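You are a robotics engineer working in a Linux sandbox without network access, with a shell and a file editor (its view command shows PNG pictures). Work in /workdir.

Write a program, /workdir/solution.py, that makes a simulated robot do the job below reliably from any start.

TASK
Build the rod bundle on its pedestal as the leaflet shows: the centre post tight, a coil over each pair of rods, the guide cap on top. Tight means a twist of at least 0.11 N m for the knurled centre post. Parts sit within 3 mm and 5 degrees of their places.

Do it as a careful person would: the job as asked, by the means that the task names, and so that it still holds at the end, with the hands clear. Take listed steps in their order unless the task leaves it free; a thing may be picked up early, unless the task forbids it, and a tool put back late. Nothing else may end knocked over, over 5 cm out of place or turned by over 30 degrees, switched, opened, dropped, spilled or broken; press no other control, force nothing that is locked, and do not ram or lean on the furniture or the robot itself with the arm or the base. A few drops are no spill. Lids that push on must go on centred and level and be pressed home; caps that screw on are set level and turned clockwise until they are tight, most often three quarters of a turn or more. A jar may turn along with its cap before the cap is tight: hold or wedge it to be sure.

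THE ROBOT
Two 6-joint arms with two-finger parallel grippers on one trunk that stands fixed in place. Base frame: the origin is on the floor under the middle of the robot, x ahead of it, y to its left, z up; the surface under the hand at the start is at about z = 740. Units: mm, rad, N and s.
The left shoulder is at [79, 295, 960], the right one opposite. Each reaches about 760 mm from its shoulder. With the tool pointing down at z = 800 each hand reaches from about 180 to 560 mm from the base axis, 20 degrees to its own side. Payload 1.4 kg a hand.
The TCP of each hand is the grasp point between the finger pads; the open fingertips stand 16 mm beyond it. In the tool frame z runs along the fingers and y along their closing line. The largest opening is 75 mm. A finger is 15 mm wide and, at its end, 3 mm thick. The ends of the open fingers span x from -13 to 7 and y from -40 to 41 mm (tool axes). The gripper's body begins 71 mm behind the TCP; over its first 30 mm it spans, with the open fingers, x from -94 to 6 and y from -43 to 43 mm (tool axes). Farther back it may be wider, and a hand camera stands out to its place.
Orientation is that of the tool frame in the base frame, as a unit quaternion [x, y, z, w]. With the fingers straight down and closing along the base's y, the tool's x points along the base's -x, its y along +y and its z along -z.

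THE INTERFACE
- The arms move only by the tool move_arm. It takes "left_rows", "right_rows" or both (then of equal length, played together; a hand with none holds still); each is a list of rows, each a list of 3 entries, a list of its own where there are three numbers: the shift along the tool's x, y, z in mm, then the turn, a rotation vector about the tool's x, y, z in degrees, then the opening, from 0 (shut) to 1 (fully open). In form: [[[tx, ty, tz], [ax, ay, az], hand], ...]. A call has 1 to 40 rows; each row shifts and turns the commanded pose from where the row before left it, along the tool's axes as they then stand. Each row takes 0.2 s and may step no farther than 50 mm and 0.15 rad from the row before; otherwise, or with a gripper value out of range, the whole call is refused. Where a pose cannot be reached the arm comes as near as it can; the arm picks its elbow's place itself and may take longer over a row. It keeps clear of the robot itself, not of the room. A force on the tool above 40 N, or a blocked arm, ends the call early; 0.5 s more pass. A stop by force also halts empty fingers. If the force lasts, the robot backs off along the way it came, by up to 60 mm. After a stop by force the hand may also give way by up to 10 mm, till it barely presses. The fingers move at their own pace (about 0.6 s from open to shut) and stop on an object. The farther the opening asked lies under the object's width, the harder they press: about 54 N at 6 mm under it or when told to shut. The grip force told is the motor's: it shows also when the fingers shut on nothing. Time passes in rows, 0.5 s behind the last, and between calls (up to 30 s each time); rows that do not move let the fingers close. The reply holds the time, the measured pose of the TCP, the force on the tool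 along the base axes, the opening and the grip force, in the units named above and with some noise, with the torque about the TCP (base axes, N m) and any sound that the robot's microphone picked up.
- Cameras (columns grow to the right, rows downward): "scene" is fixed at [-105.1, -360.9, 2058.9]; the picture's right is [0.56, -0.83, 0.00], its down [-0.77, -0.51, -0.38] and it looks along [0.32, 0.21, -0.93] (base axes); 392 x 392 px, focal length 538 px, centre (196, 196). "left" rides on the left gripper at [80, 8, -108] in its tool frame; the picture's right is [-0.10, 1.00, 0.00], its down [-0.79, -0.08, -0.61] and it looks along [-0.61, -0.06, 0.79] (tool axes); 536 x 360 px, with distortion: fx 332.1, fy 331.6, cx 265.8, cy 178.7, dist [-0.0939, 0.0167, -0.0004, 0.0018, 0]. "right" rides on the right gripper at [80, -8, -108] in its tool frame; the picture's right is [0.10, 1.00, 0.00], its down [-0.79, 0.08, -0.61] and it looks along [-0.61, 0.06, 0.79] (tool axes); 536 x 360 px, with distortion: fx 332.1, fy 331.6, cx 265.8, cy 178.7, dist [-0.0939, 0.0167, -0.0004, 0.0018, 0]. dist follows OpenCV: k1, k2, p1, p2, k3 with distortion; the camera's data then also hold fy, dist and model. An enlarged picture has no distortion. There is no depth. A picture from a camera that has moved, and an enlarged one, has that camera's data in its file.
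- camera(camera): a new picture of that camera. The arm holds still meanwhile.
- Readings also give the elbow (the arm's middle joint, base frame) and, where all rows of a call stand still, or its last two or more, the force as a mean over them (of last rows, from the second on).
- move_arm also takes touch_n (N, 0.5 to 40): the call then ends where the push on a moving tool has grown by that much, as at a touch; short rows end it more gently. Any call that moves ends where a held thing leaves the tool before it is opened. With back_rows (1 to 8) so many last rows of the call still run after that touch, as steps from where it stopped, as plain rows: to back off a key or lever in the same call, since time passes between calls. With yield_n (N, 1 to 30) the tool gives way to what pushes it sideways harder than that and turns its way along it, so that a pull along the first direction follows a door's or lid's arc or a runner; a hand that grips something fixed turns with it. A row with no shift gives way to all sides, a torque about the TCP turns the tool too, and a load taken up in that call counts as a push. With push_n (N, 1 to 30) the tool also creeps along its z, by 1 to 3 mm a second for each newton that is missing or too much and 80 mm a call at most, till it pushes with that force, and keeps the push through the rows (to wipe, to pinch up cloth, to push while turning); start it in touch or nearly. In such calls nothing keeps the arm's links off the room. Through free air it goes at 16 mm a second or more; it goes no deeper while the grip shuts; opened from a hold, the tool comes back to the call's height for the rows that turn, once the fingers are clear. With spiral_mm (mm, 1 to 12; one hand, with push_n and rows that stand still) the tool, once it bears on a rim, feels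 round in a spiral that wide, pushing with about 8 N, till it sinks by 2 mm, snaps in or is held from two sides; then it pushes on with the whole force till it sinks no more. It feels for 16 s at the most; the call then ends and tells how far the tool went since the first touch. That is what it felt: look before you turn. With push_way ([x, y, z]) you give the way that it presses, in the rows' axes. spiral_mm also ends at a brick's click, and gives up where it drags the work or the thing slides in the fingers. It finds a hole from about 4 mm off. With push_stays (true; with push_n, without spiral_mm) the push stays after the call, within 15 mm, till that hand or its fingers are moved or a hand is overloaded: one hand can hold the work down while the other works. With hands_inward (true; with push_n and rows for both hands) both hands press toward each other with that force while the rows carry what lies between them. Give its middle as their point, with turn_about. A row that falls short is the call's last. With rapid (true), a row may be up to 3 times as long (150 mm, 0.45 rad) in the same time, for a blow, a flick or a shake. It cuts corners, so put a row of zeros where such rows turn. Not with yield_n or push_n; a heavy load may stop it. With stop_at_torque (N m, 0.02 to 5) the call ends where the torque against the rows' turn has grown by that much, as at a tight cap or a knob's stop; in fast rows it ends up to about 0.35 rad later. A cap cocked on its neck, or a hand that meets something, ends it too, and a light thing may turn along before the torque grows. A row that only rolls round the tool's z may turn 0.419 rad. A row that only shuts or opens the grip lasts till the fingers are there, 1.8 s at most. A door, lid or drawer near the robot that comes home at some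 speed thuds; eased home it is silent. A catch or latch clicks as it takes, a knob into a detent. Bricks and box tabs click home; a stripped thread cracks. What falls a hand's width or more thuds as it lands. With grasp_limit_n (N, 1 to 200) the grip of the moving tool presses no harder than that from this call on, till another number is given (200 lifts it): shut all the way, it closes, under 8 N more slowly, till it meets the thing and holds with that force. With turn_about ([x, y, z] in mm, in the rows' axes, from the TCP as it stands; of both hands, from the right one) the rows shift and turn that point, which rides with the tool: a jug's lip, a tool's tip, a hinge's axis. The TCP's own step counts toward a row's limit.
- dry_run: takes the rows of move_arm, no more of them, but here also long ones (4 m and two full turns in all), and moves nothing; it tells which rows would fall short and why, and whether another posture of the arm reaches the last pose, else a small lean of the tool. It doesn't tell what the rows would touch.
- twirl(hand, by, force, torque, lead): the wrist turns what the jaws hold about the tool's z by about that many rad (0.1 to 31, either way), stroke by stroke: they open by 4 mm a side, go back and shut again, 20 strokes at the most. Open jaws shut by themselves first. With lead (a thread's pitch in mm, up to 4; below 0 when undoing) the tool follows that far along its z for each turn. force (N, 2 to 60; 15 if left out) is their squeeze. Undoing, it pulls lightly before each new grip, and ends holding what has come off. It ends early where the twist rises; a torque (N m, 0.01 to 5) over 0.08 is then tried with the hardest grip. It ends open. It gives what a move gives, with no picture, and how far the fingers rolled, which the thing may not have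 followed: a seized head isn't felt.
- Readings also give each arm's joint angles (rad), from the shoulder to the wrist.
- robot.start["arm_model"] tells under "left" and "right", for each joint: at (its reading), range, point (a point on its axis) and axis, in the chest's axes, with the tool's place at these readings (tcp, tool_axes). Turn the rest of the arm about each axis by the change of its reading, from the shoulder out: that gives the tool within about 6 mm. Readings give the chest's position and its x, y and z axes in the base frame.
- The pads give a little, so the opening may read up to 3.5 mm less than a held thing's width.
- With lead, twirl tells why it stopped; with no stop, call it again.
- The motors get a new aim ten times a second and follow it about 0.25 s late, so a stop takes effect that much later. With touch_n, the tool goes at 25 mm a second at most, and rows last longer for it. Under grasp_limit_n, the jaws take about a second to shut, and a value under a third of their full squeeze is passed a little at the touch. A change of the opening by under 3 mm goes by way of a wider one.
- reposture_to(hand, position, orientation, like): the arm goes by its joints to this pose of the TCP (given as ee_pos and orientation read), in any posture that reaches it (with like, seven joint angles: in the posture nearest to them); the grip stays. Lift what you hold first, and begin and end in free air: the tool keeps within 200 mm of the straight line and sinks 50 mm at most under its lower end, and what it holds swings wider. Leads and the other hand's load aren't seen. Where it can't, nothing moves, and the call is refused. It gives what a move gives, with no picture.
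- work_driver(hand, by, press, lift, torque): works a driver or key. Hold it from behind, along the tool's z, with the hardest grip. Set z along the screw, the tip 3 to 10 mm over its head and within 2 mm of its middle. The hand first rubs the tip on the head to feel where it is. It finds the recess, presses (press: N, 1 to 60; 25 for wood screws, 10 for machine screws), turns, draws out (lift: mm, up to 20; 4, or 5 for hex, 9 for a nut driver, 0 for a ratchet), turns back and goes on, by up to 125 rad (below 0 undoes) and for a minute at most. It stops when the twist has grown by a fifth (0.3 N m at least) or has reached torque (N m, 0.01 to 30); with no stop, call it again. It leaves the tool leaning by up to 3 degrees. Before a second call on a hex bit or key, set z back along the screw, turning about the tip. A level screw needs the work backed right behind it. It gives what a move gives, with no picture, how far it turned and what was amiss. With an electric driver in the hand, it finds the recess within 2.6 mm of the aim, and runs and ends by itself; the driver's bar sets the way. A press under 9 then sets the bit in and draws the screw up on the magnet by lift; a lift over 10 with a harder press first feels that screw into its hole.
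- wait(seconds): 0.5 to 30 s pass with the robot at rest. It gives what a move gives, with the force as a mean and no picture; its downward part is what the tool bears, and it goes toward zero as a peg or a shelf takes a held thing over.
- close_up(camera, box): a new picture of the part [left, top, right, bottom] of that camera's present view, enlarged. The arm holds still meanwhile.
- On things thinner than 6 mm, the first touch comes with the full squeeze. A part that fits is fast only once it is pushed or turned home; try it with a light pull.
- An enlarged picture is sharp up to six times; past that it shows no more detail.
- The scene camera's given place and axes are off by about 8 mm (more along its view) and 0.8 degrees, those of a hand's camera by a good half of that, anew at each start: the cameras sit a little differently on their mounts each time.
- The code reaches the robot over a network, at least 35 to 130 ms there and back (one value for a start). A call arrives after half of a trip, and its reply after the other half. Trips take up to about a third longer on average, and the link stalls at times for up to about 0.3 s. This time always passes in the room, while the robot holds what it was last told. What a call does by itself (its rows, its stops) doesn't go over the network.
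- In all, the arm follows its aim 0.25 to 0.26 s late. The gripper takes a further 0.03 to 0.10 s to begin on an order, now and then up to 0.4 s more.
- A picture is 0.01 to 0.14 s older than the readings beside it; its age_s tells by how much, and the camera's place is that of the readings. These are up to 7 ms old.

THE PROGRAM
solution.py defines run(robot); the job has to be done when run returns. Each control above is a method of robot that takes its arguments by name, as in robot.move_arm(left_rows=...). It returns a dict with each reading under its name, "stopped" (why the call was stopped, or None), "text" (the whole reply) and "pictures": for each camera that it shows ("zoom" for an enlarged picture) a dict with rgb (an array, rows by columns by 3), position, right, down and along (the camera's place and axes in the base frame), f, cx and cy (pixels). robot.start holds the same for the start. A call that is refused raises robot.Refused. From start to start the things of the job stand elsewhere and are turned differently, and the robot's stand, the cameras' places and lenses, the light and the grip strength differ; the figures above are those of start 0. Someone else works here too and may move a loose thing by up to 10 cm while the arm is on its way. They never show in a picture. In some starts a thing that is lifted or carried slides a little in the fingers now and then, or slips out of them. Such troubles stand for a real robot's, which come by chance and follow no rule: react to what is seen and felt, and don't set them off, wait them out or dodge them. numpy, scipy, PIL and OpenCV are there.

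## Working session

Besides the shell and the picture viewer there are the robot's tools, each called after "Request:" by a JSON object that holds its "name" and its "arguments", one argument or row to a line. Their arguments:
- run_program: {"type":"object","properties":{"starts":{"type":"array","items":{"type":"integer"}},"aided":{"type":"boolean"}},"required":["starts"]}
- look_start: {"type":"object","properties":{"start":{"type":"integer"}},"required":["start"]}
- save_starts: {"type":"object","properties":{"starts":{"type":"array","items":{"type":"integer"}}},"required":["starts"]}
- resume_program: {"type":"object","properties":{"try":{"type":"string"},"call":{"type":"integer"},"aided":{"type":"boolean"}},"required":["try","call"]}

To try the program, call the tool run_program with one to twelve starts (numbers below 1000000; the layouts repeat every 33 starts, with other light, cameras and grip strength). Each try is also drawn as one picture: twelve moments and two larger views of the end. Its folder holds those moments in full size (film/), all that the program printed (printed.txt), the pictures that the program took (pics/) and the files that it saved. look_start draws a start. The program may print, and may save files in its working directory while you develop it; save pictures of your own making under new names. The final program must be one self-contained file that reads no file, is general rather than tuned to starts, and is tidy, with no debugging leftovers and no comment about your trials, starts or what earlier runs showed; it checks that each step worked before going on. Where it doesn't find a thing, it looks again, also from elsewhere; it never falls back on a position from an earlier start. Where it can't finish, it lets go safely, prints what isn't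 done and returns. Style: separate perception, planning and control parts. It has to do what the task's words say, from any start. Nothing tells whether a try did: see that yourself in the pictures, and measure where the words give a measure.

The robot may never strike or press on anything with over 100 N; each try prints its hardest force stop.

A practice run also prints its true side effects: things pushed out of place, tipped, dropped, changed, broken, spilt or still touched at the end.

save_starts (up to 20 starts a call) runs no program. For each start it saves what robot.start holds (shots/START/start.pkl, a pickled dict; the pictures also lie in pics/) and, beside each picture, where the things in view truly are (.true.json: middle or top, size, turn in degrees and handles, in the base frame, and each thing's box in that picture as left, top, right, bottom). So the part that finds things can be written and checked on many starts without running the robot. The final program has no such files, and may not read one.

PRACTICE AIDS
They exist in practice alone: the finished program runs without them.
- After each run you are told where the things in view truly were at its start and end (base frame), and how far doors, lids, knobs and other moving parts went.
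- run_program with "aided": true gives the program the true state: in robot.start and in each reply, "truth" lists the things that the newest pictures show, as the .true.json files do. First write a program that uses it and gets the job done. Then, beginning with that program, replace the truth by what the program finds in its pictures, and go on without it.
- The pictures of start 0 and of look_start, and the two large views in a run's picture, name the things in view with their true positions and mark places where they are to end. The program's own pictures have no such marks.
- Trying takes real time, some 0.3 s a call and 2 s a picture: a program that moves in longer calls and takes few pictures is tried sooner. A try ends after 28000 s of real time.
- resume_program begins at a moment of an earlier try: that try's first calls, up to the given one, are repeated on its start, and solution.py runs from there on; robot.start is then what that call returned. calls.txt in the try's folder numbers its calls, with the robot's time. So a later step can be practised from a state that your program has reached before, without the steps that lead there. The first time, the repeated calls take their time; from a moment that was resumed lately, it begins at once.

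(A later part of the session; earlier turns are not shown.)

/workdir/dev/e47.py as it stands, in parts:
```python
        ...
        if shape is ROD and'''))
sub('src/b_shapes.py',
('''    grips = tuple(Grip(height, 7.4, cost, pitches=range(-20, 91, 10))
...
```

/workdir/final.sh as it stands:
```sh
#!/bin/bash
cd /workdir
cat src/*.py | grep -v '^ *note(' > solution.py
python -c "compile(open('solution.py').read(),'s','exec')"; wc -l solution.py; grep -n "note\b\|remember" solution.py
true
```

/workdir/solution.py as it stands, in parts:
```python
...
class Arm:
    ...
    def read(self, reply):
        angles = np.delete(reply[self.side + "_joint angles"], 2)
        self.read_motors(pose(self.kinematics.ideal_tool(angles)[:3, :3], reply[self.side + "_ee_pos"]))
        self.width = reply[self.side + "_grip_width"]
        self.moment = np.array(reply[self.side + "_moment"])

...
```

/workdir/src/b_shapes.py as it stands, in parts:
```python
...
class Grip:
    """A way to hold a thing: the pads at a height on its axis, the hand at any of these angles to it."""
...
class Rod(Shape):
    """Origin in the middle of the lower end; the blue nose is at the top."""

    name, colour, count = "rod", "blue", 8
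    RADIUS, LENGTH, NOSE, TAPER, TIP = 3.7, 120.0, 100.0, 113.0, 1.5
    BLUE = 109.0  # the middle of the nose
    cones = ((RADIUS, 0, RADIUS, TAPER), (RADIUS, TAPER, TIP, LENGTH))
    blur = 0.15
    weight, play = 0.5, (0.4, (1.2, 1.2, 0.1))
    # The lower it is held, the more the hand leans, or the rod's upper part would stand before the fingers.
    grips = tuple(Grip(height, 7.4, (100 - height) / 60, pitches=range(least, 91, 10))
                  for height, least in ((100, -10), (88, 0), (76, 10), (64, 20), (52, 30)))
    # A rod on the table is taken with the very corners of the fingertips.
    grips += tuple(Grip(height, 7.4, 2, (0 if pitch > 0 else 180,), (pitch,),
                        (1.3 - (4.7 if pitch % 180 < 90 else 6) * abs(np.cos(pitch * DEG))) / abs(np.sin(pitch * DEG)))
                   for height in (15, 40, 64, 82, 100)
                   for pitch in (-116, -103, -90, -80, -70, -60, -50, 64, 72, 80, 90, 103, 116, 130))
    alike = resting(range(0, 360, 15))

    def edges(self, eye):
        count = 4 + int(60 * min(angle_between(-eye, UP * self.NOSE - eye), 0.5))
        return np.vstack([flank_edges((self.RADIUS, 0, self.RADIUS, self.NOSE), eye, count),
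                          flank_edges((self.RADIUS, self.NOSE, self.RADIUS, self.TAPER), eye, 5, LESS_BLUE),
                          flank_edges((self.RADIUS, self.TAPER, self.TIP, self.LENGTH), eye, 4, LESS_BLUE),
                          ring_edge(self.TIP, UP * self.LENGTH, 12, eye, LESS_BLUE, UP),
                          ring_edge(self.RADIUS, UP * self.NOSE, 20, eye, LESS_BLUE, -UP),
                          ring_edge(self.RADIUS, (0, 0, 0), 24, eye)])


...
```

```bash
cd /workdir && cat src/h_job.py | sed -n 225,679p
```

```text
        seen = (self.inspect_stray if part.shape is ROD else self.inspect_part)(arm, part, unlike)
        if seen.score < 0.5:
            self.scene.forget(part)
            raise Setback(f"the {part.shape.name} isn't where it was")
        part.pose, part.cov, part.score, part.inspected = seen.pose, seen.cov, seen.score, True

    def check_hold(self, arm, view):
        """Measures how the part sits in the hand."""
        if not arm.holds:
            raise Setback(f"the {arm.held.shape.name} slipped out of the fingers")
        note("before", remember(arm.held))
        arm.held = fit_held(self.among(view, arm.held), arm.palette.masks(view), arm.tool, arm.held)
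        note("held", self.among(view, arm.held), arm.load, (arm.tool, remember()), untwist(shift(-PAD) @ arm.held.pose @ inverse(remember().pose) @ shift(PAD)))

    def confirm(self, arm, view, seat):
        """Brings the pose of a part up to date, if a hand's view shows it in its seat."""
        part, view = seat.part, self.among(view, seat.part)
        seen = refit(self.scene.singled_out(view, part), part, 0.2, 0.2)
        note("confirm", view, seen, untwist(inverse(seat.pose) @ seen.pose), float(np.sqrt(seen.cov[5, 5]) / DEG), view.exact, float(colour_share(view, arm.palette.masks(view), seen)))
        in_place = (seen.tilt < 4 * DEG and abs(seat.height(seen)) < 2.5
                    and distance(seen.pose[:3, 3], seat.pose[:3, 3]) < 5)
        plain = seen.score > 0.7 and seen.found > 15 and colour_share(view, arm.palette.masks(view), seen) > 0.22
        if in_place and plain and (view.exact or not part.shape.limits):
            part.pose, part.cov, part.score = seen.pose, seen.cov, seen.score

    def review(self, seats, arm=None):
        """Looks from several sides until it is known how each part sits; gives the seats where none is seen."""
        ways = []
        while len(ways) < 4 + len(seats) and not all(seat.measured for seat in seats):
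            parts = [seat.part for seat in seats if not seat.measured]
            point = (np.mean([part.middle for part in parts], axis=0) + seats[0].base.middle) / 2
            arms = sorted(self.nearest(point), key=lambda other: other is not arm)
            arm, joints = plan_look(self.scene, arms, parts, point, ways)
            self.take_over(arm)
            arm.travel(self.scene, joints)
            view = self.aligned(arm.look(point, 190))
            ways.append(point - view.eye)
            for seat in seats:
                self.confirm(arm, view, seat)
        return [seat for seat in seats if not seat.part.score]

    # ---- taking a part
    def choose(self, seat):
        """The loose part that is best taken for a seat, seen from close by, and the way to take it."""
        shape, scene = seat.shape, self.scene
        if scene.missing(shape) > 0:
            self.search(shape)
        while True:
            if not scene.loose(shape):
                raise Setback(f"no {shape.name} is to be seen")
            parts = sorted(scene.loose(shape), key=lambda part: scene.holder(part) is not part)
            grasp, part = plan_fetch(scene, self.arms, parts, seat)
            if part.inspected:
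                break
            eyes = [(rise(LIFT) @ part.pose @ grasp.frame @ grasp.arm.mount)[:3, 3]] if grasp.arm else []
            self.inspect(grasp.arm or self.nearest(part.middle)[0], part, [part.middle - eye for eye in eyes])
        if grasp.arm:
            return grasp, part
        push = plan_freeing(scene, self.arms, part) if scene.holder(part) is part else Push()
        if push.arm is None:
            scene.distrust(part)
            raise Setback(f"the {shape.name} is out of the fingers' reach")
        self.push(push, part)
        scene.lose(part)
        raise Setback(f"the {shape.name} had to be pushed clear")

    def push(self, push, part):
        """Pushes or pulls a part, aiming by a look from just above."""
        arm = push.arm
        self.take_over(arm)
        note("push", arm.side, push.cost, push.way, push.length, push.touch[:3, 2], push.touch[:3, 0])
        arm.travel(self.scene, arm.kinematics.joints(rise(LIFT) @ push.pose(-RUN_UP)), push.opening)
        arm.anchor()
        arm.straight(rise(20.0) @ push.pose(-RUN_UP), rest=2)
        view = arm.look(part.middle, 150)
        drift = view.camera @ inverse(self.aligned(view, part).camera)
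        push = replace(push, touch=shift(apply(drift, part.middle) - part.middle) @ push.touch)
        arm.straight(push.pose(-RUN_UP), 6.0)
        arm.settle(push.pose(-RUN_UP), 1.0, TIP, 2)
        arm.straight(push.pose(push.length), max(2.0, push.length / 8))
        arm.settle(push.pose(push.length), 1.2, TIP, 1)
        note("pushed", apply(arm.tool, TIP) - apply(push.pose(push.length), TIP), arm.force)
        if push.opening:
            arm.straight(rise(-4.0) @ arm.kinematics.tool(arm.wanted))
            arm.set_opening(0, grasp_limit_n=200)
            note("pull", arm.width)
            arm.relax()
            arm.straight(rise(1.5) @ push.pose(push.length - DRAW), 6.0)
            arm.set_opening(push.opening)
        else:
            arm.anchor()
            arm.straight(push.pose(push.length - RUN_UP - 2), 4.0)
        arm.straight(rise(LIFT) @ arm.tool)

    def take(self, grasp, part):
        arm, shape = grasp.arm, part.shape
        self.take_over(arm)
        note("grasp", grasp, part)
        arm.travel(self.scene, plan_hover(grasp, part), grasp.opening)
        view = self.among(arm.look(part.middle, 30 + shape.size), part)
        seen = refit_nearby(view, part, 1.5, 1.0)
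        note("above", view, seen, (replace(part),), untwist(inverse(part.pose) @ seen.pose))
        if seen.score < (0.5 if self.scene.letdowns(part) else 0.72):
            self.scene.distrust(part)
            raise Setback(f"the {shape.name} isn't seen where it was")
        part.pose, part.cov, part.inspected = seen.pose, seen.cov, False
        goal = part.pose @ grasp.frame
        arm.anchor()
        arm.straight(rise(arm.tool[2, 3] - goal[2, 3] - 5) @ goal)
        arm.straight(rise(20.0) @ goal)
        arm.straight(goal, 6.0)
        arm.settle(goal, 2.0, PAD)
        if shape is ROD and part.tilt > 80 * DEG:
            arm.straight(rise(-5.0) @ arm.kinematics.tool(arm.wanted))
        arm.set_opening(0, grasp_limit_n=200)
        note("closed", arm.width, untwist(inverse(goal) @ arm.tool))
        if abs(arm.width + 1 - grasp.width) > 3:
            arm.set_opening(grasp.opening)
            raise Setback(f"the fingers missed the {shape.name}")
        self.scene.things.remove(part)
        arm.held, arm.gripped = pinched(shape, inverse(arm.tool) @ part.pose, grasp.frame), arm.width
        arm.relax()
        arm.bearing = shape.weight
        arm.straight(rise(LIFT) @ arm.tool)

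    # ---- fitting a part
    def line_up(self, arm, seat):
        """Looks at the held part and its seat.  Gives the view, the seat as seen, and how far its mouth lies aside."""
        points = np.vstack([*arm.load.pieces(), circle(40, seat.mouth, 12), circle(40, seat.mouth - 30 * UP, 12)])
        view = arm.look((points.min(0) + points.max(0)) / 2, 0.75 * distance(points.min(0), points.max(0)))
        self.check_hold(arm, view)
        base = seat.base and self.see(view, seat.base, 1.5, 0.5)
        if base and base.score < 0.7:
            base = max(base, self.see(view, seat.base, 3.0, 0.5), key=merit)
        if base and base.score < 0.4 and len(visible_edges(self.among(view, seat.base), base.shape, base.pose)) > 60:
            raise Setback(f"the {base.shape.name} isn't seen where it was")
        seen = replace(seat, base=base) if base and base.score > 0.5 and base.found > 25 else seat
        leans = []
        for rod in seat.rods:
            upright = seen.pose @ inverse(seat.pose) @ shift(rod.pose[:3, 3])
            fit = fit_edges(self.among(view, rod), Thing(ROD, upright, spread(upright, 0.7, (1.5, 1.5, 0.1))))
            note("tip", self.among(view, rod), fit, fit.top - apply(upright, UP * ROD.LENGTH))
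            if fit.score > 0.5 and fit.found > 12:
                leans.append(fit.top - apply(upright, UP * ROD.LENGTH))
        return view, seen, np.mean(leans or [np.zeros(3)], axis=0) * (1, 1, 0)

    def rod_foot(self, arm, view, mouth):
        """Where a rod that was pressed down stands, and whether that is plainly beside the hole."""
        foot, end = arm.load.pose[:3, 3], foot_on(view, arm.load.pose, mouth[2])
        note("foot", None if end is None else end - mouth, foot - mouth)
        if end is None:
            return None, False
        beside = distance(end, mouth) > (4.5 if foot[2] < mouth[2] - 7 else 2.3)
        if beside and 10 < distance(end, foot) < 30:
            swung = apply(inverse(arm.tool), end + 4 * unit(foot - end))
            arm.held = replace(arm.held, pose=with_foot_at(arm.held.pose, swung))
            note("grounded", view, arm.load, end - foot)
        away = unit((mouth - view.eye) * (1, 1, 0))
        if distance(end, mouth) < 4.5 and -2.3 < (end - mouth) @ away < 0.5:
            # A rod just beyond the hole can't be told from the hole, and seems to end at its near rim.
            end = end + (3 - (end - mouth) @ away) * away
        return end, beside

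    def enter(self, arm, seat):
        """Pecks with the held part until it sinks into its seat; a look at each miss corrects the aim.

        Gives the seat as it was last seen and the pose of the tool for it, or nothing."""
        planned, is_rod, is_post = arm.held, seat.shape is ROD, seat.shape is POST
        view, seen, aside = self.line_up(arm, seat)
        aim = shift(aside) @ rise(seat.entry) @ seen.pose @ inverse(arm.held.pose)
        lowest = aim[2, 3] - 10
        arm.anchor()
        for peck in range(self.PECKS):
            swung = angle_between(arm.held.pose[:3, 2], planned.pose[:3, 2])
            if distance(arm.held.middle, planned.middle) > 5 or swung > 5 * DEG:
                break
            arm.peck(aim)
            note("peck", arm.load.pose[:3, 3] - (rise(seat.entry) @ seen.pose)[:3, 3], arm.force)
            if is_rod or is_post or seen.depth(arm.load) < 2.5:
                view, seen, aside = self.line_up(arm, seat)
            in_air = seen.depth(arm.load) < -2.5 and arm.tool[2, 3] < aim[2, 3] - 3
            end, beside = self.rod_foot(arm, view, seen.mouth) if is_rod and not in_air else (None, False)
            if not beside and (-2 if is_rod else 2.5) < seen.depth(arm.load) < seat.inside:
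                arm.straight(rise(-10.0) @ aim)
                note("more", arm.load.pose[:3, 3] - (rise(seat.entry) @ seen.pose)[:3, 3], arm.force)
                if is_rod or is_post or seen.depth(arm.load) < seat.inside:
                    view, seen, aside = self.line_up(arm, seat)
            foot = apply(arm.load.pose, seat.shape.foot)
            miss = ((foot if end is None else end) - seen.mouth - aside) * (1, 1, 0)
            centred, blind = is_post and np.linalg.norm(miss) < 1.3, is_post and seat.base and seen is seat
            doubtful = beside or blind or np.linalg.norm(miss) > 7 or distance(arm.held.middle, planned.middle) > 9
            if not doubtful and seen.depth(arm.load) > seat.inside - 1.5 * centred:
                return seen, shift(-aside / 2) @ rise(-seat.entry) @ aim
            if in_air:
                aim = rise(max(-4.0, lowest - aim[2, 3])) @ aim
            stray = 0.7 * np.sqrt(max(peck - 1, 0)) * turn("z", 2.4 * peck)[:3, 0]
            yaw = untwist(inverse(arm.load.pose) @ seen.pose)[5]
            note("miss", miss, yaw / DEG, beside, in_air)
            aim = shift(stray - miss) @ turned_about(aim, turn("z", yaw), foot)
        return None, None

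    def sink(self, arm, seat, goal, drop):
        """Lowers a part that has entered its seat; tells whether it got so deep that it may be let go."""
        arm.bearing = seat.shape.weight if drop else arm.bearing
        start = max(seat.entry - 8, drop)
        for level in np.linspace(start, drop, int(np.ceil((start - drop) / 35)) + 1)[1:]:
            arm.straight(rise(level) @ goal, 7.0)
            note("sink", arm.load.pose[:3, 3] - seat.pose[:3, 3], level, arm.force)
            if seat.stops(arm.load, level):
                return not seat.stops(arm.load, max(seat.drops))
        if seat.shape is CAP:
            arm.bearing = CAP.weight
            arm.settle(rise(2.0) @ goal, 0.9, PAD, 3)
            arm.straight(rise(-2.5) @ arm.kinematics.tool(arm.wanted))
            note("centred", arm.load.pose[:3, 3] - seat.pose[:3, 3], arm.force)
        return True

    def place(self, arm, seat):
        """Puts the held part into a seat and lets it go."""
        for _ in range(4):
            held, drop, cost = plan_seating(self.scene, arm, seat)
            if not np.isfinite(cost):
                raise Setback(f"the {seat.shape.name} can't be fitted as it is held")
            arm.held = held
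            note("place", seat.shape.name, seat.pose[:3, 3], drop, cost)
            arm.travel(self.scene, arm.kinematics.joints(rise(seat.entry + HOVER) @ seat.pose @ inverse(held.pose)))
            seen, goal = self.enter(arm, seat)
            if seen and self.sink(arm, seen, goal, drop):
                break
            arm.bearing = seat.shape.weight
            arm.straight(rise(max(seat.entry + HOVER - seat.height(arm.load), 0.0)) @ arm.kinematics.tool(arm.wanted))
        else:
            raise Setback(f"the {seat.shape.name} doesn't go in")
        arm.relax()
        arm.held = None
        arm.set_opening(arm.width + 1 + RELEASE)
        arm.anchor()
        self.presume(seat)
        arm.straight(rise(seat.clear_height(drop) - drop) @ arm.tool)

    def presume(self, seat):
        """Counts a part as being in a seat."""
        seat.part = Thing(seat.shape, seat.pose, spread(seat.pose, 1.0, 1.0), inspected=True,
                          fitted=seat in self.seats[seat.shape])
        self.scene.things.append(seat.part)

    def lay_down(self, arm, onward=()):
        """Puts the held part on the table in whatever way it sits in the fingers."""
        goal = plan_laying_down(self.scene, arm, onward)
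        arm.travel(self.scene, arm.kinematics.joints(rise(LIFT) @ goal))
        arm.anchor()
        arm.straight(goal, 6.0)
        self.scene.things.append(Thing(arm.held.shape, arm.load.pose, spread(arm.load.pose, 3, 3)))
        arm.held, arm.bearing = None, 0.0
        arm.set_opening(arm.width + 1 + RELEASE)
        arm.straight(rise(LIFT) @ goal)

    def deliver(self, seat):
        """Brings a part to a seat, if need be by way of a resting place; gives the arm that put it there."""
        for arm in self.arms:
            if arm.held and arm.held.shape is not seat.shape:
                self.lay_down(arm)
        for _ in range(4):
            if not any(arm.held for arm in self.arms):
                self.take(*self.choose(seat))
            arm = next(arm for arm in self.arms if arm.held)
            hold = [Grasp(0.0, arm, inverse(arm.held.pose), arm.width, arm.width)]
            onward = that_seat(self.scene, all_grasps(self.arms, seat.shape), seat)
            way, goal = plan_delivery(self.scene, hold, onward, seat)
            if way.arm is None:
                self.lay_down(arm, onward)
                continue
            self.place(arm, goal)
            if goal is seat:
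                return arm
        raise Setback(f"the {seat.shape.name} can't be brought to its place")

    def verify(self, seat, arm=None):
        """Makes sure that a part sits in its seat, first from where the arm that has worked on it stands."""
        seat.doubt()
        if arm and not seat.shape.limits:
            self.confirm(arm, self.aligned(arm.look(seat.part.middle, 190)), seat)
        if self.review([seat], arm):
            self.scene.lose(seat.part)
            seat.part = None
            raise Setback(f"the {seat.shape.name} isn't in its place")

    def correct(self, seat):
        """Pushes a part that has come to rest askew or off the middle, until it sits well."""
        extra = 0.0
        for _ in range(4 if seat.shape.limits else 0):
            push, before = plan_correction(self.scene, self.arms, seat, extra), seat.part.pieces()[0]
            if push is None or push.arm is None:
                return
            self.push(push, seat.part)
            self.verify(seat, push.arm)
            extra = extra + 1.2 if distance(seat.part.pieces()[0], before).max() < 1 else 0.0

    def fit(self, seat):
        self.verify(seat, None if seat.part else self.deliver(seat))
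        self.correct(seat)

    # ---- tightening the post
    def tighten(self, arm, post):
        """Turns the post by small steps with the hardest grip; tells whether the twist rose to TIGHT."""
        arm.set_opening(0, grasp_limit_n=200)
        arm.relax()
        twists = [0.0]
        while len(twists) < 14 and np.mean(twists[-2:]) < self.TIGHT:
            turned = turned_about(arm.kinematics.tool(arm.wanted), turn("z", -3 * DEG), post.middle)
            arm.follow([arm.kinematics.joints(turned)], rest=2, may_stop=True)
            twists.append(arm.moment[2])
        note("tighten", np.array(twists) * 100)
        arm.relax()
        arm.set_opening(POST.LOOSE)
        return np.mean(twists[-2:]) >= self.TIGHT

    def screw_down(self, seat):
        """Turns the post, stroke by stroke, until it is tight; gives the arm that did it."""
        post = seat.part
        arm, tools = plan_stroke(self.scene, self.arms, post)
        note("stroke", arm.side, len(tools))
        self.take_over(arm)
        arm.travel(self.scene, arm.kinematics.joints(rise(LIFT) @ tools[0]), POST.LOOSE)
        arm.anchor()
        arm.straight(tools[0])
        start, turns, tight, stroke = seat.place[2, 3], 0.0, False, tools
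        while turns < 7 and not tight:
            arm.settle(stroke[0], 2.0, PAD, 2)
            arm.set_opening(0, grasp_limit_n=20)
            if abs(arm.width + 1 - POST.grips[0].width) > 3:
                arm.set_opening(POST.LOOSE)
                raise Setback("the fingers missed the post")
            reply = arm.follow(arm.kinematics.joints(rise(-3.0) @ stroke[2::2]), rest=2, rapid=True,
                               stop_at_torque=0.08, may_stop=True)
            reached = int(np.argmin(angle_between(tools[:, :3, 1], arm.tool[:3, 1])))
            turns += max(reached, 10) * STROKE_STEP / 360
            note("turn", turns, reply["stopped"] is not None, arm.width, arm.moment * 100)
            seat.place = rise(max(start - turns * POST.LEAD, COLLAR.HUB))
            post.pose, stroke = seat.pose, rise(seat.place[2, 3] - start) @ tools
            arm.relax()
            arm.set_opening(POST.LOOSE)
            arm.anchor()
            arm.follow(arm.kinematics.joints(stroke[:reached + 1:2][::-1]), rapid=True)
            if reply["stopped"] or start - turns * POST.LEAD < COLLAR.HUB - 0.4:
                arm.settle(stroke[0], 1.5, PAD, 2)
                tight = self.tighten(arm, post)
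        arm.anchor()
        arm.straight(rise(LIFT) @ arm.tool)
        if not tight:
            raise Setback("the post doesn't get tight")
        seat.place = rise(COLLAR.HUB)
        post.pose = seat.pose
        return arm

    def screw_on(self, seat):
        """Fits and tightens the post.  The collar sits loosely, so it is checked before and after."""
        socket = self.seats[COLLAR][0]
        if seat.part is None:
            self.fit(socket)
            seat.base, seat.place = socket.part, rise(COLLAR.HUB + POST.THREAD)
        self.fit(seat)
        arm = self.screw_down(seat)
        self.verify(seat, arm)
        socket.doubt()
        self.review([socket], arm)

    # ---- setbacks
    def recover(self, seat):
        """Finds out whether the hands still hold what they took.  What slipped over its seat may be in it."""
        for arm in self.arms:
            arm.anchor()
            if arm.held is not None:
                arm.follow([], rest=2)
                if not arm.holds:
                    self.scene.lose(arm.load)
                    if seat and distance(arm.load.middle[:2], seat.pose[:2, 3]) < 20:
                        self.presume(seat)
                    arm.held, arm.bearing = None, 0.0

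    def persist(self, step, *seats):
        """Does a step, for a seat if one is given, and tries it anew after a setback."""
        self.ways, self.scene.berth, reason = [], 0.0, None
        for arm in self.arms:
            arm.shunned = []
        for _ in range(self.TRIES):
            try:
                if reason:
                    self.recover(*seats or [None])
                return step(*seats)
            except (Setback, np.linalg.LinAlgError) as setback:
                reason = str(setback)
                print(f"Setback: {reason}")
                self.scene.berth += 5 * isinstance(setback, Cramped)
                for arm in self.arms:
                    arm.shunned.append(arm.goal)
        raise Unfinished(reason)

    def leave(self):
        """Sets down what a hand still holds, and takes both hands away."""
        for arm in self.arms:
            if arm.holds:
                self.lay_down(arm)
        for arm in sorted(self.arms, key=lambda arm: abs(arm.tool[1, 3])):
            self.park(arm)

    # ---- the leaflet's steps
    def roll_call(self):
        """The seats of those rods whose noses a look from above doesn't show."""
        collar = self.seats[COLLAR][0].part
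        point = apply(collar.pose, UP * (ROD.BLUE - COLLAR.DEPTH))
        arm = self.nearest(point)[0]
        view = self.aligned(self.look_aside(arm, collar, point, (), 220, 0.4))
        note("roll", view, collar)
        return [seat for seat in self.seats[ROD] if nose_absent(view, arm.palette.masks(view), seat.part)]

    def mount(self, shape):
        self.seats[shape] = plan_seats(self.scene, self.arms, shape)
        for seat in self.seats[shape]:
            self.persist(self.screw_on if shape is POST else self.fit, seat)
        for seat in self.persist(self.roll_call) if shape is ROD else ():
            self.persist(self.fit, seat)

    def look_over(self):
        """Checks that the parts with a loose fit still sit well, now that all are on."""
        seats = self.seats[COIL] + self.seats[CAP]
        for seat in seats:
            seat.doubt()
        if self.review(seats):
            raise Unfinished("a part isn't seen in its place")
        for seat in seats:
            self.correct(seat)
            note("final", seat.shape.name, seat.offset, seat.skew / DEG)
        if any(np.linalg.norm(seat.offset) > 3 or abs(seat.skew) > 5 * DEG for seat in seats):
            raise Unfinished("a part doesn't sit well")


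def run(robot):
    job = Job(robot)
    steps = [("finding the parts", job.persist, job.prepare)]
    steps += [(f"fitting the {shape.name}" + "s" * (shape.count > 1), job.mount, shape)
              for shape in (COLLAR, POST, ROD, COIL, CAP)]
    steps += [("the last check", job.persist, job.look_over)]
    try:
        while steps:
            _, step, argument = steps[0]
            step(argument)
            steps.pop(0)
        print("The rod bundle is built.")
    except Exception as failure:
        print(f"Stopped: {failure}.  Not done: {', '.join(name for name, *_ in steps)}.")
    try:
        job.persist(job.leave)
    except Unfinished as failure:
        print(f"The hands could not be taken away: {failure}.")
```

```bash
cd /workdir && grep -n "^RELAY\|RELAY =" src/*.py; cp -r src src_old15; python - <<'E'
p='src/b_shapes.py'
s=open(p).read()
old='''    # A rod on the table is taken with the very corners of the fingertips.
    grips += tuple(Grip(height, 7.4, 2, (0 if pitch > 0 else 180,), (pitch,),
'''
new='''    # A rod on the table is taken with the very corners of the fingertips, and so that the camera sees its foot.
    grips += tuple(Grip(height, 7.4, 2 + (pitch < 0) * max(height - 64, 0) / 4, (0 if pitch > 0 else 180,), (pitch,),
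'''
assert old in s
open(p,'w').write(s.replace(old,new))
E
./final.sh; awk 'length>120' solution.py | wc -l; python -m pyflakes solution.py 2>&1 | head; cp solution.py final_v4.py
```

```text
src/f_planning.py:300:RELAY = 3.0    # the cost of setting a part down on its way
2911 solution.py
0
python3.13: No module named pyflakes
```

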